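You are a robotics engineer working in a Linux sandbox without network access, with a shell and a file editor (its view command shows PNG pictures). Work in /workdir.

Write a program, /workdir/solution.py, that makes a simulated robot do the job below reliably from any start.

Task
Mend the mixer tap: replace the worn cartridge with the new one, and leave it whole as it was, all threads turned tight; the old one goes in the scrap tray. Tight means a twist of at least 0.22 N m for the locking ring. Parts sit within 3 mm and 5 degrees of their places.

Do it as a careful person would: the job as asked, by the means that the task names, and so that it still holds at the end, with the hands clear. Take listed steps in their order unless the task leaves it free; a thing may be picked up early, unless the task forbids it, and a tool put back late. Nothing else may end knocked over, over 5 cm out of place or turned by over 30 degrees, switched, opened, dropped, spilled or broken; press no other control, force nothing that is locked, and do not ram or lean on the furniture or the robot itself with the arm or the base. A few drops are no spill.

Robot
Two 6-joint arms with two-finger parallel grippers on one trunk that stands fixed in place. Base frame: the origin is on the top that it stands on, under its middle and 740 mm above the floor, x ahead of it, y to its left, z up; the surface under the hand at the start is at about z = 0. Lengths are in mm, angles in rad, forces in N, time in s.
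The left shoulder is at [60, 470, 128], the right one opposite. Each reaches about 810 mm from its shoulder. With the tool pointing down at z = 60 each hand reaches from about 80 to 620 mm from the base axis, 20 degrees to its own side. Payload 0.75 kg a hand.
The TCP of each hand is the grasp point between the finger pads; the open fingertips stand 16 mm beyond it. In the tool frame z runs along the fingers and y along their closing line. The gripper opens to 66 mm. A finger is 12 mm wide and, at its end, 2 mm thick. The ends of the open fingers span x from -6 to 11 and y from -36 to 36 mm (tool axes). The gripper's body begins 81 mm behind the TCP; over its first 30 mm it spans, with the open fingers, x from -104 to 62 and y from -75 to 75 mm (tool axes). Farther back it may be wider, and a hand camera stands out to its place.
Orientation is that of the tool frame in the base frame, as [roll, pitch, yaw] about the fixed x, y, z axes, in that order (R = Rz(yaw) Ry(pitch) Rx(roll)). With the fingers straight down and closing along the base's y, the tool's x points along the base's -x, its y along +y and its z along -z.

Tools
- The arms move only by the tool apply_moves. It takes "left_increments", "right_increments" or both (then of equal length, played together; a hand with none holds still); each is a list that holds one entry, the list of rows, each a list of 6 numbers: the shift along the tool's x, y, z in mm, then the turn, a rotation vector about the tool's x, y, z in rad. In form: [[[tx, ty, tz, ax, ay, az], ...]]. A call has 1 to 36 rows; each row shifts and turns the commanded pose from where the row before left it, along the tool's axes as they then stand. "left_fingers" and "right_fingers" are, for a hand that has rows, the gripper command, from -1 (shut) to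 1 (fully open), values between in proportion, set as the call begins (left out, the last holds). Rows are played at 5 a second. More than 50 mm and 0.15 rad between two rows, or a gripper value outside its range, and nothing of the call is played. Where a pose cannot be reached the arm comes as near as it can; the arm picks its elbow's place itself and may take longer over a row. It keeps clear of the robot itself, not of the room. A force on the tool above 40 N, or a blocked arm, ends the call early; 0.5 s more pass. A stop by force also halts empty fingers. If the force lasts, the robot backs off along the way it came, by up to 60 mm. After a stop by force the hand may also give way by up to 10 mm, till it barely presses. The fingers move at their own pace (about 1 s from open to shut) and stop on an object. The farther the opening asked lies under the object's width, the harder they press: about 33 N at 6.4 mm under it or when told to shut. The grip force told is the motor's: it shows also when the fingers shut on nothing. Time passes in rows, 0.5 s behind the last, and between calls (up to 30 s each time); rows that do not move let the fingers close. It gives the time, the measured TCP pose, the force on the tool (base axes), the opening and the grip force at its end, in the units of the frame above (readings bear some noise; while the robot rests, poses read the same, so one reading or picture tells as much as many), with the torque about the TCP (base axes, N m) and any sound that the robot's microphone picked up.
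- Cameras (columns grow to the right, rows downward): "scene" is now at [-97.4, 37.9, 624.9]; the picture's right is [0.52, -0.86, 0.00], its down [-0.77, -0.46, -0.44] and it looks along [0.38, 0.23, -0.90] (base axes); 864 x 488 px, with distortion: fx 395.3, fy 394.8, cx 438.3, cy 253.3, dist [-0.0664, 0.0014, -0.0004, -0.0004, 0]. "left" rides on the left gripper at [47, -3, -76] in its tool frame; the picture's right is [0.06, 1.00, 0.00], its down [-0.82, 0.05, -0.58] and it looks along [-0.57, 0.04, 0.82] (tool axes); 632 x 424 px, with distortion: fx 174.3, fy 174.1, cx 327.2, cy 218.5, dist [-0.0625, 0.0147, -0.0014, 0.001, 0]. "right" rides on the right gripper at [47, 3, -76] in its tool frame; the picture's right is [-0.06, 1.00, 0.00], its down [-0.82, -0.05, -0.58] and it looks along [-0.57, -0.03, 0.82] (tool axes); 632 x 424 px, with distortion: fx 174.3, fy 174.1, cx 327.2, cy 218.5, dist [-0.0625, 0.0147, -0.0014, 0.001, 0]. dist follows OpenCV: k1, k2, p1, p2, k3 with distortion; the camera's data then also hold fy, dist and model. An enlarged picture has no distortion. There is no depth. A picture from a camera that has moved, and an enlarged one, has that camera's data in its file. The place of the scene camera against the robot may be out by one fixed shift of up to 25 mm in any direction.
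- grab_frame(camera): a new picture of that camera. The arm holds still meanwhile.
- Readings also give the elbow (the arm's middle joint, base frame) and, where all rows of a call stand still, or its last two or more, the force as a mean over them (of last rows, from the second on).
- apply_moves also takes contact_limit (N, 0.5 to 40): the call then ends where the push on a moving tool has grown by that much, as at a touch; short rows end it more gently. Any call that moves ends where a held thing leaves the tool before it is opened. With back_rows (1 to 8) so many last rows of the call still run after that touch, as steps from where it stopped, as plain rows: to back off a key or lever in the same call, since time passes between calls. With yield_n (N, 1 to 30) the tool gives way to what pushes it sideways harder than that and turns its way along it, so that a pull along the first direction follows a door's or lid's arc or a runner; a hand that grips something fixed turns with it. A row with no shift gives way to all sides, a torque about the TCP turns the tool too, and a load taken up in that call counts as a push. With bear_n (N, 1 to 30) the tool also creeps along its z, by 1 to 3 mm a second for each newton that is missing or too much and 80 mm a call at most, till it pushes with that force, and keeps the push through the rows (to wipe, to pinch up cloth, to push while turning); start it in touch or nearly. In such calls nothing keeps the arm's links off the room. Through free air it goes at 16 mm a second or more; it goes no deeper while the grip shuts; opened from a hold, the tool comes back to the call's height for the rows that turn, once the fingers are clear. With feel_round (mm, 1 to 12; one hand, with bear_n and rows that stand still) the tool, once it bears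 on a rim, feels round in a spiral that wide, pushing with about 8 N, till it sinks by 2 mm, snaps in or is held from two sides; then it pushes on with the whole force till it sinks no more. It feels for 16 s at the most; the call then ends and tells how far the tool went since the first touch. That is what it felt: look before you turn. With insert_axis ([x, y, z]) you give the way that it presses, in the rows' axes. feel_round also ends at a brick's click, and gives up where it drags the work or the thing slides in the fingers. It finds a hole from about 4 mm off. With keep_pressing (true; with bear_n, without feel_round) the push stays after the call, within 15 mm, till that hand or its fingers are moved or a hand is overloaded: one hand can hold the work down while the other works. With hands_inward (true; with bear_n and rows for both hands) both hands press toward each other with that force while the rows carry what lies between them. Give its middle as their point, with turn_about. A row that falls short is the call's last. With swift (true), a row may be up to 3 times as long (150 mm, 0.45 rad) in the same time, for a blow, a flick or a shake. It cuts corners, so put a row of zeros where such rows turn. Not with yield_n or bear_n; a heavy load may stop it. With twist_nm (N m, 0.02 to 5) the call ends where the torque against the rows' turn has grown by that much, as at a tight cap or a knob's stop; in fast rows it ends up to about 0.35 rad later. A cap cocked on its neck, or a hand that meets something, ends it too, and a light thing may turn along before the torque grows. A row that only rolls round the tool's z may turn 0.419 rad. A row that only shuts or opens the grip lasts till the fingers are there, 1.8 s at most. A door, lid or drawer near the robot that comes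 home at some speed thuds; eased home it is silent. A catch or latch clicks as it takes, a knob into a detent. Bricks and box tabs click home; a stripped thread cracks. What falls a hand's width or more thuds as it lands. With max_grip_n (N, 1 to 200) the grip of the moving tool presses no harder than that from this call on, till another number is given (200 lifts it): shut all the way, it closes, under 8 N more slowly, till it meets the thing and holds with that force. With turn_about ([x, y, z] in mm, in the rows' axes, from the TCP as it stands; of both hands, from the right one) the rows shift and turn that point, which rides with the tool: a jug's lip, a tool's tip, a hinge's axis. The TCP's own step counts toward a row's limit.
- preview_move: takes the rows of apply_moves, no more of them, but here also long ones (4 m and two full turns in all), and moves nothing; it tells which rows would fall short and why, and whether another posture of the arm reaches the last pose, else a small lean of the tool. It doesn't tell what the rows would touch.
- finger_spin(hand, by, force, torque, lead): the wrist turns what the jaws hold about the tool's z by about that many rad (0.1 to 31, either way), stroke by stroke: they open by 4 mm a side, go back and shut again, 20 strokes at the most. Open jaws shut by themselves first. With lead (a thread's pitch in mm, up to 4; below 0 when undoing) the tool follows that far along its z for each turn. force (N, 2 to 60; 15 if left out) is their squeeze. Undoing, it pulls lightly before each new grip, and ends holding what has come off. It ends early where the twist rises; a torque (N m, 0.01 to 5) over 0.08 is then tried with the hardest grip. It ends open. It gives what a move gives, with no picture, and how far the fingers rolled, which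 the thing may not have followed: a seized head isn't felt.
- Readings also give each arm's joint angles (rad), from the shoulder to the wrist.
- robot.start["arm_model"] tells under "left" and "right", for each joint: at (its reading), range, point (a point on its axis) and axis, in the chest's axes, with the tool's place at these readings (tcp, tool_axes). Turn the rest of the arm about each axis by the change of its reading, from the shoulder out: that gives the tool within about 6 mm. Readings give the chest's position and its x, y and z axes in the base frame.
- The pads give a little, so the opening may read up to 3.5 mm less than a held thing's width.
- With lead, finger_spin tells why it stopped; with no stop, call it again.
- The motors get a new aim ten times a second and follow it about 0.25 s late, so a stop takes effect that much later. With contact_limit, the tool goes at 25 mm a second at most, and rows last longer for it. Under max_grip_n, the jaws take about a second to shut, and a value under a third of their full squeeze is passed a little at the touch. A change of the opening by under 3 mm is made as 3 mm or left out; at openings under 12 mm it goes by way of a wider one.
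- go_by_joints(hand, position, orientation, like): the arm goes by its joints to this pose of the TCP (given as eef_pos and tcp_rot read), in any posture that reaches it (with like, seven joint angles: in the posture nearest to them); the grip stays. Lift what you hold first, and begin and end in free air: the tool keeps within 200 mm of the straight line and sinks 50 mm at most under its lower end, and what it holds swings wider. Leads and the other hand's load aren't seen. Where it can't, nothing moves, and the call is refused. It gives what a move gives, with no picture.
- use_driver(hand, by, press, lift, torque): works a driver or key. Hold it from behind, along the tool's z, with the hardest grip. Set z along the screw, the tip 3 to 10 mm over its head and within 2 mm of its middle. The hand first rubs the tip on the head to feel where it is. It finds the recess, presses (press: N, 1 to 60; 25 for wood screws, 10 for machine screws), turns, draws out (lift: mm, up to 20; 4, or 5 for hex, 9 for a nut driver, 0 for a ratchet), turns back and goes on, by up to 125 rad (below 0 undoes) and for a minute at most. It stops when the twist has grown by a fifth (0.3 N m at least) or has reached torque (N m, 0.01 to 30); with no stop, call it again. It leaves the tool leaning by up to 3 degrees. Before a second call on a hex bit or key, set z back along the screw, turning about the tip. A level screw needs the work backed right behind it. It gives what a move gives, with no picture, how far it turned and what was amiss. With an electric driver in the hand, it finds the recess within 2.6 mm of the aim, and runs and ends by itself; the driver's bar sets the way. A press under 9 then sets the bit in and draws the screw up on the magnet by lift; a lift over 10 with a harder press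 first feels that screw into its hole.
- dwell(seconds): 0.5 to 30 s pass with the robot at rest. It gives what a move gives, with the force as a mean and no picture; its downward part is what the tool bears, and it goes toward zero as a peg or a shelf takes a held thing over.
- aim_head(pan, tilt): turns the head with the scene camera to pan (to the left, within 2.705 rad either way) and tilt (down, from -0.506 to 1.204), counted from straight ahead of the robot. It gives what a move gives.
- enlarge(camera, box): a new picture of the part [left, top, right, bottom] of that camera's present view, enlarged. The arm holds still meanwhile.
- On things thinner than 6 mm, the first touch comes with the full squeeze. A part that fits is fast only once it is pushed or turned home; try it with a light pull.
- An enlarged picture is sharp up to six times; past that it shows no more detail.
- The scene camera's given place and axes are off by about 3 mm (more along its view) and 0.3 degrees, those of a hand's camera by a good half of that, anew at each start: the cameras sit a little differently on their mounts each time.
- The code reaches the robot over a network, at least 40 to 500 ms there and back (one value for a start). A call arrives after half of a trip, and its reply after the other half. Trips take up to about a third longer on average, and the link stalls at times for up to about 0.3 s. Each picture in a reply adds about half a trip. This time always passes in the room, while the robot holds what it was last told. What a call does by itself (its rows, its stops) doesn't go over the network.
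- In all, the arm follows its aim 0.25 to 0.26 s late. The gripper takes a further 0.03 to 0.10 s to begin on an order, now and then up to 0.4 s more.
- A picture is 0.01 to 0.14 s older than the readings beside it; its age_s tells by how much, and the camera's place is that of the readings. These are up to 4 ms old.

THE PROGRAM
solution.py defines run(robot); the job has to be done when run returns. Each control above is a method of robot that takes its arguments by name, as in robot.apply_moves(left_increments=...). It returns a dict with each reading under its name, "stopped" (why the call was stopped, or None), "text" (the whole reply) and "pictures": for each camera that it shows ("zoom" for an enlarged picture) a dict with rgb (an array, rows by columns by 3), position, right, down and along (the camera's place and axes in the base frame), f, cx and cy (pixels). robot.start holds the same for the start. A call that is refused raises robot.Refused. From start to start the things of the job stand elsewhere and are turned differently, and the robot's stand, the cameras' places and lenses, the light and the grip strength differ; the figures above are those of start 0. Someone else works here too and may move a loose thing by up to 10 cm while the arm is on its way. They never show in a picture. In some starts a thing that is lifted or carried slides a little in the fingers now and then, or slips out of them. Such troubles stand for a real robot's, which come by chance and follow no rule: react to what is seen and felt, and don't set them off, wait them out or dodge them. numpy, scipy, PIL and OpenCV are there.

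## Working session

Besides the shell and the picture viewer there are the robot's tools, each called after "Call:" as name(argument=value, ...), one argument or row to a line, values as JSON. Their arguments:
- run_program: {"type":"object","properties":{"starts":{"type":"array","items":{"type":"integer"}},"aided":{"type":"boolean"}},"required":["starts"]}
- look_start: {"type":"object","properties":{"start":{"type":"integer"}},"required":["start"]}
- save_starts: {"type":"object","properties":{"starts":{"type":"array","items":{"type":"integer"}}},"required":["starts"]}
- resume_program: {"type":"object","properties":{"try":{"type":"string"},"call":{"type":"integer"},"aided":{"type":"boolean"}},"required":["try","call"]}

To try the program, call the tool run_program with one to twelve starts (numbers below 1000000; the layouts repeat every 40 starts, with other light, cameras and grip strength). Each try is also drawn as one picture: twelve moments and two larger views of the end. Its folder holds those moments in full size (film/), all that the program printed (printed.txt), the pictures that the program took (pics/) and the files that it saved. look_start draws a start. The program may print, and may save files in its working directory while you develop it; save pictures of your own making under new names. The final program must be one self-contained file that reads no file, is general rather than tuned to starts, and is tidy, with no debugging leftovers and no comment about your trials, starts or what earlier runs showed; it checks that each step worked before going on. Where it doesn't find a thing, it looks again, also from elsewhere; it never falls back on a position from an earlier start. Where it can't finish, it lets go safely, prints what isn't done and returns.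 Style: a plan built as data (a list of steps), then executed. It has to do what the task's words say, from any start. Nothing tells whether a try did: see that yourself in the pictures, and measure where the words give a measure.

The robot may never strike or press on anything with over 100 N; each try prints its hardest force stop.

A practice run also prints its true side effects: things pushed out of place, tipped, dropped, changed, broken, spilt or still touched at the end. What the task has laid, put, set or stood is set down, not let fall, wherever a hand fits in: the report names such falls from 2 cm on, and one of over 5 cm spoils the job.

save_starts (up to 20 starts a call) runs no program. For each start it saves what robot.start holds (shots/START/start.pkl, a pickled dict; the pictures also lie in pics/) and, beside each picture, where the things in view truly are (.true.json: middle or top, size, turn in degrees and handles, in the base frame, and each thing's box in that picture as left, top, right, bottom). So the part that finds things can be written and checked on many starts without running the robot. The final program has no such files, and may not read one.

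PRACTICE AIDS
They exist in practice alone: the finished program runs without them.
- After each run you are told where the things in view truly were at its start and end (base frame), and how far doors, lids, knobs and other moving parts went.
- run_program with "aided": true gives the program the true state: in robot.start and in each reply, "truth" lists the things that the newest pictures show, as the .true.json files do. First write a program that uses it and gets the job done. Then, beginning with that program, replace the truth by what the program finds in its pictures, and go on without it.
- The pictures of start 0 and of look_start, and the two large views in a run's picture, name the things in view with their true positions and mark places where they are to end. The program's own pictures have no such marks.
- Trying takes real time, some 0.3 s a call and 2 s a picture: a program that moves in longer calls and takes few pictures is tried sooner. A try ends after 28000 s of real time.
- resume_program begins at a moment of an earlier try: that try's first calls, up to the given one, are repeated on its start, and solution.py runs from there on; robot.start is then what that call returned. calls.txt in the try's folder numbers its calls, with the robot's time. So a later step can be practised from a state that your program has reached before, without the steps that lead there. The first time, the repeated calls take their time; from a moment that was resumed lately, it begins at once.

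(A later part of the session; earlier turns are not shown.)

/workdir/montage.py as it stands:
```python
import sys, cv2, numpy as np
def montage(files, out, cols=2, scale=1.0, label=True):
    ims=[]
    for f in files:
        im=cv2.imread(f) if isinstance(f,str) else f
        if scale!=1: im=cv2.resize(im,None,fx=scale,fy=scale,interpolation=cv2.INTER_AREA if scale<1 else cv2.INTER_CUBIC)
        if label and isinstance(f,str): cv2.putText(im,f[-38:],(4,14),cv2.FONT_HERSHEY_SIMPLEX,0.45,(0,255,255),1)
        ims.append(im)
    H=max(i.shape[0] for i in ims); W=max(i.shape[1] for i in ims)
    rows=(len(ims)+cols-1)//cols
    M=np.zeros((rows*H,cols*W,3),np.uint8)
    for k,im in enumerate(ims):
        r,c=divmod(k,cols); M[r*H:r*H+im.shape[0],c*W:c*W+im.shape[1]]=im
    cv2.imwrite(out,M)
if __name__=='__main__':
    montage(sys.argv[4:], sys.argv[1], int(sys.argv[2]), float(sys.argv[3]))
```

```bash
cd /workdir && cat src/40_view* src/50_models* src/55_calib* 
```

```text
# ---------------------------------------------------------------- pictures

def stated_pose(picture):
    left, _, right = np.linalg.svd(np.column_stack([picture[axis] for axis in ("right", "down", "along")]))
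    return frame(picture["position"], left @ right)


class View:
    """A picture with its lens and the pose of its camera."""

    def __init__(self, picture, pose):
        self.rgb, self.pose, self.angles = picture["rgb"], pose, None
        self.focal = np.array([picture["f"], picture.get("fy", picture["f"])])
        self.centre = np.array([picture["cx"], picture["cy"]])
        self.distortion = np.array(picture.get("dist", np.zeros(5)), float)
        self.size = np.array(self.rgb.shape[1::-1])
        self.covered = np.zeros(self.rgb.shape[:2], np.uint8)       # by the fingers
        self.colours = None

    def pixels(self, points, camera=None):
        """Where points appear; those behind or far beside the camera land outside the picture."""
        local = placed(inverse(self.pose if camera is None else camera), points)
        depth = np.maximum(local[..., 2], 1e-3)
        x, y = local[..., 0] / depth, local[..., 1] / depth
        k1, k2, p1, p2, _ = self.distortion
        square = np.minimum(x * x + y * y, 6)
        gain = 1 + k1 * square + k2 * square * square
        bent = np.stack([x * gain + 2 * p1 * x * y + p2 * (square + 2 * x * x),
                         y * gain + p1 * (square + 2 * y * y) + 2 * p2 * x * y], -1)
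        return np.clip(self.centre + self.focal * bent, -1e4, 1e4)

    def on_level(self, pixels, height):
        """The points of a level plane that these pixels show."""
        flat = ((np.reshape(pixels, (-1, 1, 2)) - self.centre) / self.focal).astype(float)
        flat = cv2.undistortPoints(flat, np.eye(3), self.distortion)[:, 0]
        rays = np.column_stack([flat, np.ones(len(flat))]) @ self.pose[:3, :3].T
        return self.pose[:3, 3] + rays * ((height - self.pose[2, 3]) / np.minimum(rays[:, 2:], -1e-3))

    def box_round(self, points):
        pixels = np.clip(self.pixels(points), 0, self.size)
        low, high = pixels.min(0), pixels.max(0)
        half = self.size / 2 * np.clip(((high - low + 8) / self.size).max(), 1 / 6, 1)
        middle = np.clip((low + high) / 2, half, self.size - half)
        return [int(round(edge)) for edge in np.r_[middle - half, middle + half]]

    def read(self, image, points):
        """The values of an image at the places where points appear; NaN outside it."""
        return sample(image, self.pixels(points))

    def table_colour(self):
        """The log colour of the table top, which serves as the white balance."""
        log = log_colour(self.rgb)
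        red, yellow = log[..., 0] - log[..., 1], log[..., 1] - log[..., 2]
        likely = (log[..., 1] > 4.1) & (yellow > 0.16) & (yellow < 0.6) & (self.rgb.max(2) < 250)
        votes, reds, yellows = np.histogram2d(red[likely], yellow[likely], [60, 44], [[0, 0.6], [0.16, 0.6]],
                                              weights=(np.exp(log[..., 1]) * yellow)[likely] ** 2)
        row, column = np.unravel_index(gaussian_filter(votes, 2).argmax(), votes.shape)
        alike = likely & (np.hypot(red - reds[row], yellow - yellows[column]) < 0.06)
        if alike.sum() < 500:
            raise Trouble("the table top is not in sight")
        return np.median(log[alike], axis=0)


def log_colour(rgb):
    return np.log(cv2.GaussianBlur(rgb.astype(np.float32), (0, 0), 0.8) + 4)


class Colours:
    """How much redder, yellower and lighter than the table top each pixel is, and what it may show."""

    def __init__(self, rgb, wood):
        log = log_colour(rgb) - wood
        self.warmth = rgb.astype(np.float32) / np.exp(wood) @ [1, 0, -0.72]
        self.redness, self.yellowness, self.light = log[..., 0] - log[..., 1], log[..., 1] - log[..., 2], log[..., 1]
        self.dark = self.light < -1.1
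        self.blue = (self.redness + self.yellowness < -0.85) & (self.light > -1.8)
        self.not_blue = ~self.blue
        self.red = (self.redness > 0.35) & (self.yellowness < 0.1) & (log[..., 0] > -1.2)
        self.brass = (self.yellowness > 0.28) & (self.redness < 0.4) & (self.light > -2.4)
        self.grey = (self.yellowness < -0.13) & ~self.blue & ~self.red
        self.wood = ~(self.dark | self.blue | self.red | self.brass | self.grey)


def sample(image, pixels):
    return map_coordinates(image.astype(np.float32, copy=False), [pixels[..., 1], pixels[..., 0]], order=1, cval=np.nan)


class Plan:
    """A grid over a level plane, for maps seen from above."""

    def __init__(self, middle, reach, cell, height):
        axis = np.arange(-reach, reach + cell / 2, cell)
        x, y = np.meshgrid(axis + middle[0], axis + middle[1])
        self.points, self.cell = np.dstack([x, y, np.full(x.shape, float(height))]), cell

    def map(self, view, image):
        return np.nan_to_num(view.read(image, self.points)).astype(np.float32)

    def rectangle(self, half, yaw, reach):
        """A stencil of a rectangle turned by yaw, in a square of the given reach."""
        axis = np.arange(-(reach // self.cell), reach // self.cell + 1) * self.cell
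        x, y = np.meshgrid(axis, axis)
        along, across = x * np.cos(yaw) + y * np.sin(yaw), y * np.cos(yaw) - x * np.sin(yaw)
        return ((np.abs(along) < half[0]) & (np.abs(across) < half[1])).astype(np.float32)

    def best_rectangle(self, inside, outside, half, band, yaws):
        """The pose and score of the rectangle with the most of one map in it and of the other round it."""
        best, reach = (None, -np.inf), length(np.add(half, band))
        for yaw in yaws:
            core = self.rectangle(half, yaw, reach)
            rim = self.rectangle(np.add(half, band), yaw, reach) - core
            score = sum(cv2.filter2D(image, -1, stencil / stencil.sum(), borderType=cv2.BORDER_CONSTANT)
                        for image, stencil in ((inside, core), (outside, rim)))
            if score.max() > best[1]:
                best = upright(self.points[np.unravel_index(score.argmax(), score.shape)], yaw), score.max()
        return best


class Edges:
    """Points on the edges of a model, each with the edge's direction, matched to a picture."""

    def __init__(self, view, camera, points, tangents, channels, reach, least, signed=False):
        """camera is the camera's pose in the model's frame. Looks for the strongest step within reach pixels.

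        With signed, only a rise of the one channel toward the right of the edge's direction counts.
        """
        centres = view.pixels(points, camera)
        along = unit(view.pixels(points + 0.1 * tangents, camera) - centres)
        normals = np.column_stack([-along[:, 1], along[:, 0]])
        offsets = np.arange(-reach - 4, reach + 4.01, 0.5)
        lines = centres[:, None] + offsets[:, None] * normals[:, None]
        profiles = np.array([sum(sample(channel, lines + side * along[:, None]) for side in (-2.5, -0.8, 0.8, 2.5)) / 4
                             for channel in channels])
        slopes = gaussian_filter1d(np.nan_to_num(profiles), 2.4, axis=2, order=1) * 6
        strength = (slopes[0] if signed else np.sqrt((slopes ** 2).sum(0)))[:, 7:-7]
        offsets, rows = offsets[7:-7], np.arange(len(points))
        peaks = (strength[:, 1:-1] >= strength[:, :-2]) & (strength[:, 1:-1] >= strength[:, 2:])
        worth = peaks * np.minimum(strength[:, 1:-1], 4 * least + 0.1 * strength[:, 1:-1])
        best = 1 + (worth * (1 - 0.6 * np.abs(offsets[1:-1]) / reach)).argmax(1)
        before, peak, after = (strength[rows, best + side] for side in (-1, 0, 1))
        fine = 0.25 * (before - after) / np.minimum(before - 2 * peak + after, -1e-6)
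        self.inside = np.isfinite(profiles).all((0, 2))
        self.found = self.inside & (peak > least) & peaks[rows, best - 1]
        self.view, self.points, self.normals = view, points[self.found], normals[self.found]
        self.targets = (centres + (offsets[best] + fine)[:, None] * normals)[self.found]

    def misses(self, camera):
        """How far, in pixels, each matched point lies from its edge."""
        return ((self.view.pixels(self.points, camera) - self.targets) * self.normals).sum(1)


class Spot:
    """A point of a model matched to a pixel. It counts as much as many points on edges."""

    def __init__(self, view, point, pixel):
        self.view, self.point, self.pixel = view, point, pixel

    def misses(self, camera):
        return np.tile((self.view.pixels(self.point, camera) - self.pixel) / 3, 120)


def robust_fit(misses, values, spread, scale, rounds=5):
    """The values, about spread away from zero, that make the misses least. Misses beyond scale count little."""
    for _ in range(rounds):
        now = misses(values)
        slopes = np.array([misses(values + step) - now for step in np.diag(spread * 1e-4)]) / 1e-4
        weighted = slopes * 0.2 / (scale ** 2 + now ** 2)
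        values = values - spread * np.linalg.solve(weighted @ slopes.T + np.eye(len(values)), weighted @ now + values / spread)
    return values


def polyline(corners, spacing):
    """Points along a chain of straight edges, clear of the corners, and their directions."""
    points, tangents = [], []
    for start, end in zip(np.array(corners[:-1], float), np.array(corners[1:], float)):
        count = max(2, int(length(end - start) / spacing))
        points.append(start + (end - start) * ((np.arange(count) + 1) / (count + 1))[:, None])
        tangents.append(np.tile(unit(end - start), (count, 1)))
    return np.vstack(points), np.vstack(tangents)


# ---------------------------------------------------------------- shapes

BLOCK = np.array([84.1, 74.1])      # half sizes of the stone block, along and across the spout
BLOCK_TOP = 40.0
HUB_TOP = 191.0                     # with the hot and cold mark on it
MARK_PITCH = 5.3                    # from the middle of the red square to that of the blue one
NO_EDGES = (np.zeros((0, 3)), np.zeros((0, 3)))


def finger_outline(width, beyond=(22, 30)):
    """The corners of the outline of each fingertip as the hand camera sees it, in the tool frame."""
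    outer, inner = beyond
    one = np.array([[8.3 + 0.21 * outer, 2 + 0.41 * outer, FINGERTIP - outer], [8.3, 2, FINGERTIP], [8.3, 0, FINGERTIP],
                    [-1.35, 0, FINGERTIP], [-1.35 - 0.17 * inner, 0, FINGERTIP - inner]]) + [0, width / 2, 0]
    return one, one[::-1] * [1, -1, 1]


def finger_edges(width):
    return lines(1.0, *(corners[k:k + 2] for corners in finger_outline(width) for k in (0, 2, 3)))


def finger_mask(view, hand):
    """The pixels that the fingers cover, with a margin."""
    mask = np.zeros(view.rgb.shape[:2], np.uint8)
    for corners, side in zip(finger_outline(hand.width, (60, 80)), (1, -1)):
        ring = np.vstack([corners, [10, side * 90, -60]])
        points = np.vstack([np.linspace(a, b, 12) for a, b in zip(ring, np.roll(ring, -1, 0))])
        cv2.fillPoly(mask, [view.pixels(points, hand.mount).round().astype(np.int32)], 1)
    size = 2 * int(view.focal[0] / 130) + 3
    return cv2.dilate(mask, np.ones((size, size), np.uint8))


def balls(start, end, radius):
    """A rod as a row of balls: x, y, z and radius."""
    centres = np.linspace(start, end, int(length(np.subtract(end, start)) / 8) + 2)
    return np.column_stack([centres, np.full(len(centres), float(radius))])


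def balls_at(pose, local):
    return np.column_stack([placed(pose, local[:, :3]), local[:, 3]])


def circles(*sizes):
    """Points on level circles, given by radius and height, and their directions."""
    rings = [(radius, height, angle) for radius, height in sizes
             for angle in np.linspace(0, 2 * np.pi, int(2 * radius) + 24, endpoint=False)]
    radius, height, angle = np.array(rings).T
    cos, sin = np.cos(angle), np.sin(angle)
    return np.column_stack([radius * cos, radius * sin, height]), np.column_stack([-sin, cos, 0 * cos])


def lines(spacing, *chains):
    return joined(*(polyline(corners, spacing) for corners in chains))


def flank_lines(eye, drums):
    """The straight outlines of drums (radius, foot, top) as seen from an eye."""
    chains = []
    for radius, foot, top in drums:
        for side in (1, -1) if length(eye[:2]) > radius else ():
            angle = np.arctan2(eye[1], eye[0]) + side * np.arccos(radius / length(eye[:2]))
            chains.append([[radius * np.cos(angle), radius * np.sin(angle), z] for z in (foot, top)])
    return lines(1.0, *chains)


def joined(*edges):
    return tuple(np.vstack(part) for part in zip(NO_EDGES, *edges))


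def hidden(points, eye, drums):
    """Which points lie behind one of the drums (radius, foot, top) as seen from an eye above them."""
    covered = np.zeros(len(points), bool)
    for radius, foot, top in drums:
        slope = (eye - points)[:, :2] / (eye - points)[:, 2:]
        nearest = points[:, 2] - (points[:, :2] * slope).sum(1) / np.maximum((slope ** 2).sum(1), 1e-9)
        height = np.clip(nearest, np.maximum(foot, points[:, 2]), top)
        covered |= (points[:, 2] < top) & (length(points[:, :2] + slope * (height - points[:, 2])[:, None]) < radius)
    return covered


# ---------------------------------------------------------------- the tap and the arm's errors

def find_block(view):
    """The tap's place and long axis from a picture of the whole table, or None."""
    colours = view.colours
    size = max(1.0, view.focal[0] / 130)
    rough = cv2.GaussianBlur(np.abs(colours.light - cv2.GaussianBlur(colours.light, (0, 0), 1.5 * size)), (0, 0), 1.5 * size)
    mean = cv2.GaussianBlur(colours.light, (0, 0), 2 * size)
    stone = colours.grey * np.clip(rough / 0.15, 0, 1) * np.clip((0.1 - mean) / 0.3, 0, 1) * (mean > -1.25)
    plan = Plan([250, 0], 560, 5, BLOCK_TOP)
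    pose, score = plan.best_rectangle(plan.map(view, stone), 0.7 * plan.map(view, colours.wood), BLOCK, 25,
                                      np.radians(np.arange(0, 180, 10)))
    return at_height(pose, 0) if score > 1.0 else None


def blobs(mask, least=4):
    """The connected parts of a mask, as arrays of pixels, largest first."""
    count, labels, stats, _ = cv2.connectedComponentsWithStats(mask.astype(np.uint8))
    order = [k for k in 1 + np.argsort(-stats[1:, 4]) if stats[k, 4] >= least][:40]
    return [np.argwhere(labels == k)[:, ::-1].astype(float) for k in order]


def find_mark(view, near, reach):
    """The pixels of the red and of the blue square on the lever's hub near a point, or None."""
    colours, spots = view.colours, []
    for mask in (colours.red, colours.redness + colours.yellowness < -0.7):
        spots.append([])
        for blob in blobs(mask):
            ground = view.on_level(blob, near[2])
            size = ground.std(0)
            if length(ground.mean(0) - near) < reach and 0.8 < size[:2].min() and size.max() < 3.5:
                spots[-1].append((blob.mean(0), ground.mean(0)))
    pairs = [(abs(length(hot[1] - cold[1]) - MARK_PITCH), hot[0], cold[0]) for hot in spots[0] for cold in spots[1]]
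    best = min(pairs, key=lambda pair: pair[0], default=None)
    return np.array(best[1:]) if best is not None and best[0] < 2.5 else None


def mark_pose(view, mark, height):
    """The pose of the mark, with x along the lever."""
    hot, cold = view.on_level(mark, height)
    return upright((hot + cold) / 2, np.arctan2(*(cold - hot)[1::-1]) - np.pi / 2)


class Calibration:
    """Finds the arm's zero errors, its camera's true mount and the tap's pose in one fit.

    The landmarks are the fingertips, the edges of the block and the hot and cold mark on the lever.
    """

    SPREAD = np.array([0.004, 0.004, 0.05, 0.05, 0.07] + [2.0] * 3 + [0.003] * 3 + [100.0, 100.0, 1.0, 3.0])

    def __init__(self, hand):
        self.hand, self.values, self.origin = hand, np.zeros(15), np.eye(4)
        self.fingers, self.sights = [], []

    def _chain(self, values):
        return self.hand.chain.corrected(np.r_[0, values[:5]], values[14])

    def _mount(self, values):
        return frame(values[5:8]) @ self.hand.stated_mount @ frame([0, 0, 0], rotation(values[8:11]))

    def _tap(self, values):
        return self.origin @ upright([*values[11:13], 0], values[13])

    def _camera(self, view, values):
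        """The camera's pose in the tap's frame."""
        return inverse(self._tap(values)) @ self._chain(values).forward(view.angles) @ self._mount(values)

    @property
    def tap(self):
        return self._tap(self.values)

    def _fit(self, scale):
        def misses(values):
            parts = [edges.misses(self._mount(values)) for edges in self.fingers]
            for sight in self.sights:
                camera = self._camera(sight["view"], values)
                parts += [edges.misses(camera) for edges in sight["edges"]]
            return np.concatenate(parts)
        self.values = robust_fit(misses, self.values, self.SPREAD, scale)
        self.hand.true, self.hand.mount = self._chain(self.values), self._mount(self.values)

    def add_fingers(self, view):
        """True if the fingertips were seen clearly."""
        light = np.log(view.rgb.mean(2, dtype=np.float32) + 20)
        points, tangents = finger_edges(self.hand.width)
        for reach in (11, 5, 2, 1):
            self.fingers = [Edges(view, self._mount(self.values), points, tangents, [light],
                                  reach * view.focal[0] / 174, 0.15, signed=True)]
            self._fit(reach / 2 + 0.3)
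        return np.sum(np.abs(self.fingers[0].misses(self.hand.mount)) < 1.2) > 0.6 * len(points)

    def _match(self, sight, reach):
        view = sight["view"]
        camera = self._camera(view, self.values)
        corners = np.column_stack([BLOCK * [[1, 1], [-1, 1], [-1, -1], [1, -1], [1, 1]], np.full(5, BLOCK_TOP)])
        points, tangents = polyline(corners, 4.0)
        clear = (sample(view.covered, view.pixels(points, camera)) == 0) & ~hidden(points, camera[:3, 3], [(27, BLOCK_TOP, HUB_TOP)])
        sight["edges"] = [Edges(view, camera, points[clear], tangents[clear], [view.colours.warmth], reach, 0.06, signed=True),
                          sight["mark"]]

    def add_tap(self, view):
        """Add a picture from above the whole tap. False if it does not show the tap."""
        mark = find_mark(view, placed(self.tap, [0, 0, HUB_TOP]), 55 if not self.sights else 15)
        if mark is None:
            return False
        if not self.sights:
            lever = mark_pose(view, mark, HUB_TOP)
            plan = Plan(lever[:3, 3], 160, 2, BLOCK_TOP)
            seen = plan.map(view, 1.0 - view.covered)
            stone, table = (seen * (plan.map(view, image) - 0.5) for image in (view.colours.grey, view.colours.wood))
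            pose, score = plan.best_rectangle(stone, table, BLOCK, 16, yaw_of(lever) + np.radians(np.arange(-14, 15, 2)))
            if score < 0.4:
                return False
            self.origin = at_height(pose, 0)
        sight = {"view": view, "mark": Spot(view, [0, 0, HUB_TOP], mark.mean(0))}
        self.sights.append(sight)
        sight["edges"] = [sight["mark"]]
        if len(self.sights) > 1:
            self._fit(4)
        for reach in (30, 12, 6, 3):
            for each in self.sights if reach < 10 else [sight]:
                self._match(each, reach)
            self._fit(reach / 4)
        return True

    def agreement(self):
        """For each picture, how many points of the block lie on their edges and how far off the mark is."""
        cameras = [self._camera(sight["view"], self.values) for sight in self.sights]
        return np.array([[np.sum(np.abs(sight["edges"][0].misses(camera)) < 1.5), np.abs(sight["mark"].misses(camera)).max()]
                         for sight, camera in zip(self.sights, cameras)])
```

```bash
cd /workdir && cat src/57_parts* src/58_match* src/60_table* dev_tail.py lg.py off.py ed.py
```

```text
# ---------------------------------------------------------------- the parts

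class Part:
    """A part of the tap: where it sits, how it looks and how it is held.

    drums are its solid pieces, circles and lines its edges, flanks the drums whose sides stand out
    against the ground, and faces circles on it with the colour they have.
    """

    tilts = [0.0]
    grip_yaws = np.radians(np.arange(0, 360, 15))
    lines, flanks = NO_EDGES, []

    def __init__(self, name):
        self.name = name
        self.balls = balls([0, 0, self.radius / 2], [0, 0, max(self.height - self.radius, self.radius / 2)], self.radius + 2)

    def grip_at(self, pose, yaw, tilt=0.0):
        """The tool's pose for holding the part where it stands; yaw is counted from the part's own."""
        return pose @ pointing_down([0, 0, self.grip], yaw) @ frame([0, 0, 0], rotation([0, tilt, 0]))

    def blindness(self, yaw):
        """From 0 to 1, how badly the hand camera sees which way the part is turned in such a grip."""
        return 0.0

    def above(self, grip, gap):
        """The tool drawn back from a grip till the fingertips are that far over the part."""
        return backed(grip, self.height - self.grip + FINGERTIP + gap)

    def bounds(self, pose, margin):
        """Points round the part, for enlarging a picture."""
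        return placed(pose, np.vstack([around([0, 0, z], radius + margin) for radius, *ends in self.drums for z in ends]))


class Lever(Part):
    seat, height, radius = 155, 45, 22.5
    grip, width, opening, grip_yaws = 20, 43.5, 64, [np.pi, 0]
    drums = [(20.3, 0, 34.9)]
    circles = circles((20.6, 35))
    lines = lines(0.65, *([[x, side * y, 36.1] for x, y in [(-3.05, 0.3), (3.05, 0.3), (3.05, 5), (-3.05, 5), (-3.05, 0.3)]]
                          for side in (1, -1)))
    faces = {"grey": [(10, 35), (17, 35)]}

    def __init__(self, name):
        super().__init__(name)
        self.balls = np.vstack([self.balls, balls([20, 0, 32], [92, 0, 40], 11)])


class Ring(Part):
    seat, height, radius = 129, 25, 26.6
    grip, width, opening = 19.5, 52, 66
    drums = [(26.3, 0, 22.6)]
    circles = circles((26.6, 0), (26.6, 22.7), (24.1, 25.2), (12.5, 25.2))
    faces = {"brass": [(18, 25.2), (25.4, 24), (26.6, 12)]}


class Cartridge(Part):
    seat, height, radius = 112, 68, 20.5
    grip, width, opening, tilts = 57, 20.5, 40, [0.0, 0.17, -0.17, 0.34, -0.34]
    drums = [(17.2, 0, 36.9), (10.7, 37, 48.9), (4.7, 49, 66.4)]
    flanks = [(17.5, 14, 36), (4.9, 51, 66)]
    lines = lines(0.6, *([[x, side * y, 28] for x, y in [(-3.5, 17.4), (-3.5, 20.75), (3.5, 20.75), (3.5, 17.4)]]
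                         for side in (1, -1)))

    def __init__(self, name, colour, band):
        super().__init__(name)
        self.circles = circles((17.5, band), (17.5, 37), (16.5, 38), (11.05, 38), (11.05, 49), (10, 50),
                               (4.9, 50), (4.9, 66.5), (3.5, 68))
        self.faces = {colour: [(14, 38)], "brass": [(3.5, 54), (3.5, 61), (3.5, 67)]}

    def blindness(self, yaw):
        return np.cos(yaw) ** 2


MARK = np.array([[0, 0, HUB_TOP - Lever.seat]])
LEVER, RING = Lever("lever"), Ring("locking ring")
WORN, NEW = Cartridge("worn cartridge", "not_blue", 1), Cartridge("new cartridge", "blue", 12.5)


# ---------------------------------------------------------------- finding parts in pictures

def nudged(pose, values):
    """A pose shifted and turned along its own axes."""
    return pose @ frame(values[:3], rotation(values[3:]))


def span(reach, step):
    return np.arange(-int(reach / step), int(reach / step) + 1) * step


def lattice(*axes):
    return np.stack(np.meshgrid(*axes), -1).reshape(-1, len(axes))


def moved(pose, shifts, turns, pivot):
    """Copies of a pose, each turned about a point and shifted."""
    poses = np.tile(pose, (len(shifts), 1, 1))
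    turns = Rotation.from_rotvec(turns).as_matrix()
    poses[:, :3, :3] = turns @ pose[:3, :3]
    poses[:, :3, 3] = pivot + turns @ (pose[:3, 3] - pivot) + shifts
    return poses


class Match:
    """Lays the outline of a part over a picture."""

    def __init__(self, view, part):
        self.view, self.part = view, part
        self.mark = None            # the pixels of the lever's hot and cold mark
        log = np.log(view.rgb.astype(np.float32) + 12)
        self.channels = [log[..., 1], 1.5 * (log[..., 0] - log[..., 1]), 1.5 * (log[..., 1] - log[..., 2])]

    def grain(self, pose):
        """The size of a pixel at the part."""
        return length(placed(pose, [0, 0, self.part.height / 2]) - self.view.pose[:3, 3]) / self.view.focal[0]

    def _facing(self, pose, edges):
        """Those of the points, with their directions, that the part itself does not hide."""
        clear = ~hidden(edges[0], (inverse(pose) @ self.view.pose)[:3, 3], self.part.drums)
        return edges[0][clear], edges[1][clear]

    def _round_edges(self, pose):
        return joined(self.part.circles, flank_lines((inverse(pose) @ self.view.pose)[:3, 3], self.part.flanks))

    def _visible(self, pose, edges):
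        points, tangents = self._facing(pose, edges)
        clear = self.view.read(self.view.covered, placed(pose, points)) == 0
        return points[clear], tangents[clear]

    def _steps(self, blur):
        """The squares and the product of the picture's slopes along its rows and columns."""
        smooth = [cv2.GaussianBlur(channel, (0, 0), blur) for channel in self.channels]
        down, right = np.array([np.gradient(channel) for channel in smooth]).transpose(1, 0, 2, 3) * 2.5 * blur
        steps = np.dstack([(right * right).sum(0), (right * down).sum(0), (down * down).sum(0)])
        steps[self.view.covered > 0] = steps[[0, -1]] = steps[:, [0, -1]] = 0
        return steps

    def _worth(self, steps, points, tangents):
        """For each point, from -1 to 1, how well the picture shows an edge that runs its way."""
        pixels = self.view.pixels(points)
        x, y = np.moveaxis(unit(self.view.pixels(points + 0.1 * tangents) - pixels), -1, 0)
        column, row = np.moveaxis(np.clip(pixels.round().astype(int), 0, self.view.size - 1), -1, 0)
        xx, xy, yy = np.moveaxis(steps[row, column], -1, 0)
        across, along = np.sqrt(np.abs([xx * y * y - 2 * xy * x * y + yy * x * x, xx * x * x + 2 * xy * x * y + yy * y * y]))
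        return (across - along) / (across + along + 0.15)

    def roundness(self, pose, poses, step):
        """How well the round edges fit at each of these poses, which lie near pose and about step apart."""
        points, tangents = (values[::3] for values in self._facing(pose, self._round_edges(pose)))
        steps = self._steps(max(1.0, 0.5 * step / self.grain(pose)))
        return np.concatenate([self._worth(steps, each_placed(batch, points), tangents @ batch[:, :3, :3].swapaxes(1, 2)).mean(1)
                               for batch in np.array_split(poses, len(poses) // 2000 + 1)])

    def likeness(self, pose, poses):
        """For each of these poses near pose, the share of the part's least fitting face that has its colour."""
        eye, shares = (inverse(pose) @ self.view.pose)[:3, 3], []
        for colour, sizes in self.part.faces.items():
            points = circles(*sizes)[0][::4]
            points = points[~hidden(points, eye, [drum for drum in self.part.drums if drum[1] > sizes[0][1] - 2])]
            pixels = self.view.pixels(each_placed(poses, points))
            open_to_view = sample(self.view.covered, pixels) == 0
            right = open_to_view & (sample(getattr(self.view.colours, colour), pixels) > 0.5)
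            shares.append(right.sum(1) / np.maximum(open_to_view.sum(1), 0.3 * len(points)))
        return np.min(shares, axis=0)

    def best_place(self, pose, axes, reaches):
        """The pose at which the round edges fit best, searched from coarse to fine.

        The reaches are: along the first and the second of the axes, along the line of sight, and round the second axis.
        """
        middle, units = placed(pose, [0, 0, 0.7 * self.part.height]), np.array([1, 1, 2.5, 0.035])
        ways = np.array([axes[:3, 0], axes[:3, 1], unit(middle - self.view.pose[:3, 3])])
        values = lattice(*(span(reach, 2) for reach in reaches / units))
        for step in (2, 1, 0.5):
            poses = moved(pose, (values * units)[:, :3] @ ways, (values * units)[:, 3:] * ways[1], middle)
            scores = self.roundness(pose, poses, step) + 0.4 * self.likeness(pose, poses)
            if self.mark is not None:
                off = length(self.view.pixels(each_placed(poses, MARK))[:, 0] - self.mark.mean(0))
                scores -= 0.2 * off * self.grain(pose) / step
            near = lattice(*([-0.5, 0, 0.5] if reach else [0] for reach in reaches)) * step
            values = np.unique((values[np.argsort(-scores)[:50], None] + near).reshape(-1, 4), axis=0)
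        return poses[scores.argmax()]

    def best_turn(self, pose, reach, doubt=0.0):
        """The pose turned about its axis so that the straight edges fit best."""
        if self.mark is not None:
            seen = mark_pose(self.view, self.mark, placed(pose, MARK)[0, 2])
            return pose @ upright([0, 0, 0], yaw_of(seen) - yaw_of(pose))
        steps, best = self._steps(max(1.0, 0.25 / self.grain(pose))), (-np.inf, pose)
        for yaw in span(reach, 0.02) if len(self.part.lines[0]) else []:
            turned = pose @ upright([0, 0, 0], yaw)
            points, tangents = self._visible(turned, self.part.lines)
            worth = self._worth(steps, placed(turned, points), tangents @ turned[:3, :3].T).sum() / np.sqrt(len(points) + 10)
            best = max(best, (worth - doubt * abs(yaw), turned), key=lambda option: option[0])
        return best[1]

    def refine(self, pose, spread):
        """The pose that fits best, about spread away along the part's axes, and the share of the outline that it explains."""
        def misses(values):
            return edges.misses(inverse(nudged(pose, values)) @ self.view.pose)

        values = np.zeros(6)
        outline = joined(self._round_edges(pose), self.part.lines)
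        for reach in np.maximum(np.array([1.0, 0.6, 0.4]) / self.grain(pose), 2).round():
            points, tangents = self._visible(nudged(pose, values), outline)
            if len(points) < 50:
                return pose, 0.0
            edges = Edges(self.view, inverse(nudged(pose, values)) @ self.view.pose, points, tangents, self.channels, reach, 0.06)
            values = robust_fit(misses, values, np.array(spread, float), reach / 3)
        return nudged(pose, values), np.sum(np.abs(misses(values)) < max(1.0, 0.25 / self.grain(pose))) / len(points)

    def accepted(self, fits):
        """The best of these fits, if it explains the picture well enough."""
        pose, self.share = max(fits, key=lambda fit: fit[1])
        return pose if self.share > 0.58 and self.likeness(pose, pose[None])[0] > 0.4 else None

    def candidates(self, near, reach, count):
        """The places within reach of a pose that look most like the part standing there."""
        step = max(2.5, 2 * self.grain(near))
        shifts = lattice(span(reach, step), span(reach, step), [0])
        poses = moved(near, shifts, 0 * shifts, 0)
        scores = self.likeness(near, poses) + 1.5 * self.roundness(near, poses, step)
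        for _ in range(count):
            best = poses[scores.argmax()]
            scores[length(poses[:, :3, 3] - best[:3, 3]) < 25] = -np.inf
            yield best

    def standing(self, pose, reach, rise, lean=0.01):
        """The part's pose if it stands upright within reach of this one and within rise of its height; else None."""
        if self.part is LEVER:
            top = placed(pose, MARK)[0]
            self.mark = find_mark(self.view, top, reach + rise + 15)
            if self.mark is None:
                return None
            pose, reach = frame(mark_pose(self.view, self.mark, top[2])[:3, 3] - top) @ pose, 1
        pose = self.best_place(pose, np.eye(4), [reach, reach, 1.2 * rise, 0])
        return self.accepted([self.refine(self.best_turn(pose, np.pi / 2), [3, 3, 3, lean, lean, 0.1])])

    def in_fingers(self, tool, held):
        """The part's pose if the fingers hold it about like this; it may have slid and swung between them."""
        pose = tool @ held
        if self.part is LEVER:
            self.mark = find_mark(self.view, placed(pose, MARK)[0], 25)
        poses = [pose, self.best_place(pose, tool, [14, 2, 15, 0.36])]
        turn = 0.3 * (self.part.blindness(yaw_of(held)) < 0.7)
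        return self.accepted([self.refine(self.best_turn(pose, turn, 5), [3, 3, 3, 0.03, 0.03, 0.05]) for pose in poses])


# ---------------------------------------------------------------- keeping clear

TAP_BALLS = np.vstack([balls([0, 0, 60], [0, 0, 165], 26), balls([0, 0, 75], [192, 0, 124], 12),
                       balls([192, 0, 124], [192, 0, 102], 11)]
                      + [balls([-65, y, 20], [65, y, 20], 26) for y in range(-55, 56, 22)])
POST_BALLS = np.vstack([balls([0, 0, 0], [0, 0, 35], 45), balls([0, 0, 40], [-160, 0, 560], 30)])
TRAY = np.array([70.0, 50.0])       # half sizes
TRAY_FLOOR = 4.0


def clearance(tool, opening, obstacles):
    """The least gap between the obstacles and the hand, on its way along its axis to this pose."""
    x, y, z = placed(inverse(tool), obstacles[:, :3]).T
    back = np.clip(FINGERTIP - z, 0, 97)
    fingers = [np.maximum(-2 - 0.17 * back - x, x - 9 - 0.21 * back), np.abs(y) - opening / 2 - 3 - 0.41 * back, z - FINGERTIP]
    body = [np.maximum(-104 - x, x - 62), np.abs(y) - 75, z + 81]
    camera = [np.abs(x - 47) - 20, np.abs(y) - 22, z + 58]
    boxes = np.array([fingers, body, camera]).transpose(0, 2, 1)
    return (length(np.maximum(boxes, 0)) + np.minimum(boxes.max(2), 0) - obstacles[:, 3]).min()


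def rod_clearance(middle, direction, radius, obstacles):
    """The least gap between the obstacles and a thing that is drawn away in this direction."""
    offsets = obstacles[:, :3] - middle
    return (length(offsets - np.maximum(offsets @ direction, 0)[:, None] * direction) - obstacles[:, 3] - radius).min()


class Table:
    """Where the table top is bare, and how high the unknown things on it may stand."""

    def __init__(self, view, tap):
        self.plan = Plan([250, 0], 650, 5, 0)
        self.update(view)
        low = cv2.dilate(self.plan.map(view, view.colours.red | view.colours.blue), np.ones((7, 7))) > 0.5
        near_tap = np.all(np.abs(placed(inverse(tap), self.plan.points)[..., :2]) < BLOCK + 30, axis=2)
        regions = cv2.connectedComponents(((self.bare > 0) | low | near_tap).astype(np.uint8))[1]
        unknown = (regions != regions[near_tap][0]).astype(np.uint8)
        height = np.minimum(2.75 * cv2.distanceTransform(unknown, cv2.DIST_L2, 5) * self.plan.cell, 270)
        slopes = (height > 40) & (cv2.erode(height, np.ones((5, 5))) < 270)
        tops = np.dstack([self.plan.points[..., :2], height, np.full(height.shape, 4.0)])
        self.unknown = tops[::2, ::2][slopes[::2, ::2]]
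        self.fixed = np.vstack([self.unknown, POST_BALLS, balls_at(tap, TAP_BALLS)])

    def update(self, view):
        bare = (self.plan.map(view, view.colours.wood) > 0.5).astype(np.uint8)
        self.bare = cv2.distanceTransform(cv2.morphologyEx(bare, cv2.MORPH_CLOSE, np.ones((5, 5))), cv2.DIST_L2, 5) * self.plan.cell

    def room(self, places):
        """How far these places are from the nearest spot that is not bare table."""
        return np.nan_to_num(sample(self.bare, (places[..., :2] - self.plan.points[0, 0, :2]) / self.plan.cell))

    def passable(self, start, end):
        """Whether a thing can be carried straight from one place to the other."""
        tall = self.unknown[self.unknown[:, 2] > 140, :2]
        return all(length(tall - place).min(initial=1e3) > 70 for place in np.linspace(start[:2], end[:2], 15))


def find_tray(view):
    """The pose of the red tray in a picture, or None."""
    colours, seen = view.colours, 1.0 - view.covered
    best, best_score = None, 0.5
    for blob in blobs(colours.red * seen, 150)[:3]:
        plan = Plan(np.median(view.on_level(blob[::7], 20), axis=0), 170, 3, 20)
        red = plan.map(view, seen * (colours.red - 0.5))
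        pose, score = plan.best_rectangle(red, -0.6 * red, TRAY, 15, np.radians(np.arange(0, 180, 7.5)))
        if score > best_score:
            best, best_score = at_height(pose, TRAY_FLOOR), score
    return best




# ================= development harness (not part of the final program)
import pickle as _pickle, sys as _sys, time as _time, traceback as _tb
np.set_printoptions(precision=2, suppress=True, linewidth=200)
_log = open('log.txt', 'w'); _G = {'n': 0, 'truth': {}, 'clock': 0, 'views': [], 'job': None, 'matches': []}
def log(*a): print(*a, file=_log, flush=True)
def _who(skip=2):
    names = []; f = _sys._getframe(skip)
    while f and f.f_code.co_name not in ('run', '_run', '<module>', 'attempt'):
        names.append(f.f_code.co_name); f = f.f_back
    return '/'.join(n for n in names[::-1] if not n.startswith('_') and not n.startswith('<'))
class _Rec:
    def __init__(s, robot):
        s._r = robot; s.start = robot.start; s.Refused = robot.Refused; s.f = open('rec.pkl', 'wb'); s.keep('start', {}, robot.start, '')
    def keep(s, name, kw, r, who):
        d = {k: v for k, v in r.items() if k != 'pictures'}
        d['pictures'] = {c: {k: v for k, v in p.items() if k != 'rgb'} for c, p in r.get('pictures', {}).items()}
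        _pickle.dump((name, kw, d, who), s.f); s.f.flush(); _G['clock'] = r.get('clock', _G['clock']); _G['reply'] = r
        if r.get('truth') and name not in ('apply_moves',):
            tr = r['truth']; lists = [tr] if isinstance(tr, list) else [v['things'] if isinstance(v, dict) else v for v in tr.values()]
            for L in lists:
                for t in L:
                    if isinstance(t, dict) and 'centre' in t: _G['truth'][t['name']] = t
    def __getattr__(s, name):
        def call(**kw):
            r = getattr(s._r, name)(**kw); _G['n'] += 1; s.keep(name, kw, r, _who())
            if name == 'preview_move' and 'every row is in reach' not in r['text']: log('   preview:', r['text'][:300])
            return r
        return call
_play0 = Hand._play
def _play(self, rows, **options):
    ok = _play0(self, rows, **options); t = self.tool; job = _G['job']; p = t[:3, 3]
    if job.tap is not None and length(p[:2] - job.tap[:2, 3]) < 40: p = placed(inverse(job.tap), p)
    log('%4d %6.1f %s %-44s p%7.1f%7.1f%7.1f tilt%4.1f q6%5.2f F%5.1f%5.1f%6.1f tw%5.2f w%5.1f %s %s' % (_G['n'], _G['clock'], self.side[0], _who()[-44:], *p, np.degrees(np.arccos(min(1, -t[2, 2]))), self.angles[5], *self.force, self.twist, self.width, self.stopped or '', self.heard[:90]))
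    return ok
Hand._play = _play
_look0 = Eye.look
def _look(self, points=None):
    view = _look0(self, points); job = _G['job']; hand = self if isinstance(self, Hand) else None; view.n = _G['n']
    _G['views'].append(dict(n=_G['n'], who=_who(2), pose=view.pose, angles=view.angles, tool=hand and hand.tool, width=hand and hand.width, mount=hand and hand.mount, side=self.side, truth=dict(_G['truth']), tap=job.tap, wood=self.wood, places={p.name: v for p, v in job.places.items()}, held=hand and hand.held))
    _pickle.dump(_G['views'], open('views.pkl', 'wb')); log('%4d        picture %s %s' % (_G['n'], self.side, _who(2)))
    return view
Eye.look = _look
def _wrap(name):
    f0 = getattr(Match, name)
    def _f(self, *a):
        t = _time.process_time(); self.share = 0; pose = f0(self, *a); guess = a[0] if name == 'standing' else a[0] @ a[1]
        _G['matches'].append(dict(n=self.view.n, kind=name, part=self.part.name, args=a, pose=pose, share=self.share, who=_who(2))); _pickle.dump(_G['matches'], open('matches.pkl', 'wb'))
        text = 'none'
        if pose is not None:
            d = inverse(guess) @ pose; text = 'at %s off %s turn %s' % (pose[:3, 3].round(1), d[:3, 3].round(1), np.degrees(rotation_vector(d)).round(1))
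            if _who(2).endswith('on_tap'): d = inverse(_G['job'].seat(self.part)) @ pose; text = 'seat %s turn %s' % (d[:3, 3].round(1), np.degrees(rotation_vector(d)).round(1))
            if name == 'in_fingers': text += ' held %s' % (inverse(a[0]) @ pose)[:3, 3].round(1)
        log('%4d        MATCH %s %s share %.2f %s (%.1f s)' % (self.view.n, _who(2), self.part.name, self.share, text, _time.process_time() - t))
        return pose
    setattr(Match, name, _f)
_wrap('standing'); _wrap('in_fingers')
_init0 = Job.__init__
def _init(self, robot): _G['job'] = self; _init0(self, robot)
Job.__init__ = _init
_ag0 = Calibration.agreement
def _ag(c):
    a = _ag0(c)
    if len(a) >= 4: log('CAL dq', np.degrees(c.values[:5]), 'mount', c.values[5:8], np.degrees(c.values[8:11]), 'lift %.1f' % c.values[14], 'tap', c.tap[:2, 3], '%.1f' % np.degrees(yaw_of(c.tap)), 'agree', a.T.ravel())
    return a
Calibration.agreement = _ag
_tray0 = Job.find_tray
def _tray(self, eye):
    ok = _tray0(self, eye); log('TRAY', eye.side, ok, None if self.tray is None else (self.tray[:2, 3], round(np.degrees(yaw_of(self.tray))))); return ok
Job.find_tray = _tray
_ti0 = Trouble.__init__
def _ti(self, *a): _ti0(self, *a); log('%4d        TROUBLE %s: %s' % (_G['n'], _who(2), a[0]))
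Trouble.__init__ = _ti
_run0 = run
def run(robot):
    t = _time.time()
    try: _run0(_Rec(robot))
    except Exception: log(_tb.format_exc()); print(_tb.format_exc()[-600:])
    print('calls', _G['n'], 'clock', _G['clock'], 'real %.0f' % (_time.time() - t))
import sys,re
# lg.py run start pattern [from to]
run,s=sys.argv[1:3]; pat=sys.argv[3] if len(sys.argv)>3 else ''; lo,hi=(map(int,sys.argv[4:6]) if len(sys.argv)>5 else (0,99999)); n=0
for l in open(f'runs/{run}_start{s}/log.txt'):
    l=l.rstrip(); m=re.match(r' *(\d+) ',l)
    if m: n=int(m[1])
    if lo<=n<=hi and re.search(pat,l):
        if m and re.match(r' *\d+ +[\d.]+ [lr] ',l): l='%d %s %s%s'%(n,l[12],'/'.join(l[14:58].split()[0].split('/')[-3:])[-24:],re.sub(' +',' ',l[58:])); l=re.sub(r'stopped in row \d+ \(\w+ hand\): (.{0,40}).*?(heard.*)?$',r'STOP \1 \2',l)
        print(re.sub(' +',' ',l)[:200])
"""offline helpers: loads the program's parts into this namespace"""
import glob,json,pickle,sys,os
for _f in sorted(glob.glob('/workdir/src/[1-8]*.py')): exec(compile(open(_f).read(),_f,'exec'))
from scipy.optimize import least_squares
from plot import panel,save
from montage import montage
np.set_printoptions(precision=2, suppress=True, linewidth=190)
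def load(path):
    path=path.replace('.png','').replace('.json',''); d=json.load(open(path+'.json')); d['rgb']=cv2.imread(path+'.png')[:,:,::-1].copy(); return d
def recs(run):
    out=[]; f=open(f'/workdir/runs/{run}/rec.pkl','rb')
    while True:
        try: out.append(pickle.load(f))
        except (EOFError,pickle.UnpicklingError): return out
class Stub:
    def __init__(s,start): s.start=start
def shot(s): return pickle.load(open(f'/workdir/shots/{s}/start.pkl','rb'))
def things(s): return {t['name']:t for c in ('scene','left','right') for t in json.load(open(f'/workdir/shots/{s}/pics/000_{c}.true.json'))['things']}
def draw(view,sets,box=None,scale=1.5,gamma=0.7,text=''):
    x0,y0,x1,y1=box or (0,0,*view.size); c=cv2.resize(view.rgb[y0:y1,x0:x1,::-1],None,fx=scale,fy=scale,interpolation=cv2.INTER_CUBIC); c=np.clip(255*(c/255.)**gamma,0,255).astype(np.uint8)
    for uv,col in zip(sets,[(0,255,0),(0,0,255),(255,0,255),(255,255,0),(0,255,255)]*5):
        for u,v in (np.reshape(uv,(-1,2))-[x0,y0]+.5)*scale-.5:
            if 0<=u<c.shape[1] and 0<=v<c.shape[0]: cv2.circle(c,(int(round(u)),int(round(v))),1,col,-1)
    cv2.putText(c,text,(4,16),0,0.5,(0,255,255),1)
    return c
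def views(run):
    V=pickle.load(open(f'/workdir/runs/{run}/views.pkl','rb')); files=sorted(f for f in glob.glob(f'/workdir/runs/{run}/pics/*.png') if not os.path.basename(f).startswith('000'))
    R=[(n,r) for n,(name,kw,r,who) in enumerate(recs(run)) if name in('grab_frame','enlarge')]
    assert len(R)==len(files),(len(R),len(files)); byn={n:f for (n,r),f in zip(R,files)}
    for v in V:
        v['file']=byn[v['n']]; v['run']=run
    return V
def as_view_old(v):
    view=View(load(v['file']),v['pose']); view.angles=v['angles']; return view
class _H: pass
def as_view(v):
    view=View(load(v['file']),v['pose']); view.angles=v['angles']; wood=v['wood'] if 'wood' in v else v['woods'][v['side']]
    view.colours=Colours(view.rgb,wood); view.n=v['n']
    if v['side']!='scene':
        h=_H(); h.width=v['width']; h.mount=v['mount']; view.covered=finger_mask(view,h)
    return view
def overlay(view,part,pose,size=400,text=''):
    m=Match(view,part); uv=[view.pixels(placed(pose,m._visible(pose,e)[0])) for e in (m._round_edges(pose),part.lines)]; c=view.pixels(part.bounds(pose,8)); lo=np.clip(c.min(0)-15,0,view.size-20).astype(int); hi=np.clip(c.max(0)+15,lo+20,view.size).astype(int)
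    return draw(view,uv,(*lo,*hi),size/(hi-lo).max(),text=text)
PARTS={p.name:p for p in (LEVER,RING,WORN,NEW)}
def edit(path, *pairs):
    s=open(path).read()
    for a,b in pairs:
        assert s.count(a)==1,(path,a,s.count(a)); s=s.replace(a,b)
    open(path,'w').write(s)
```

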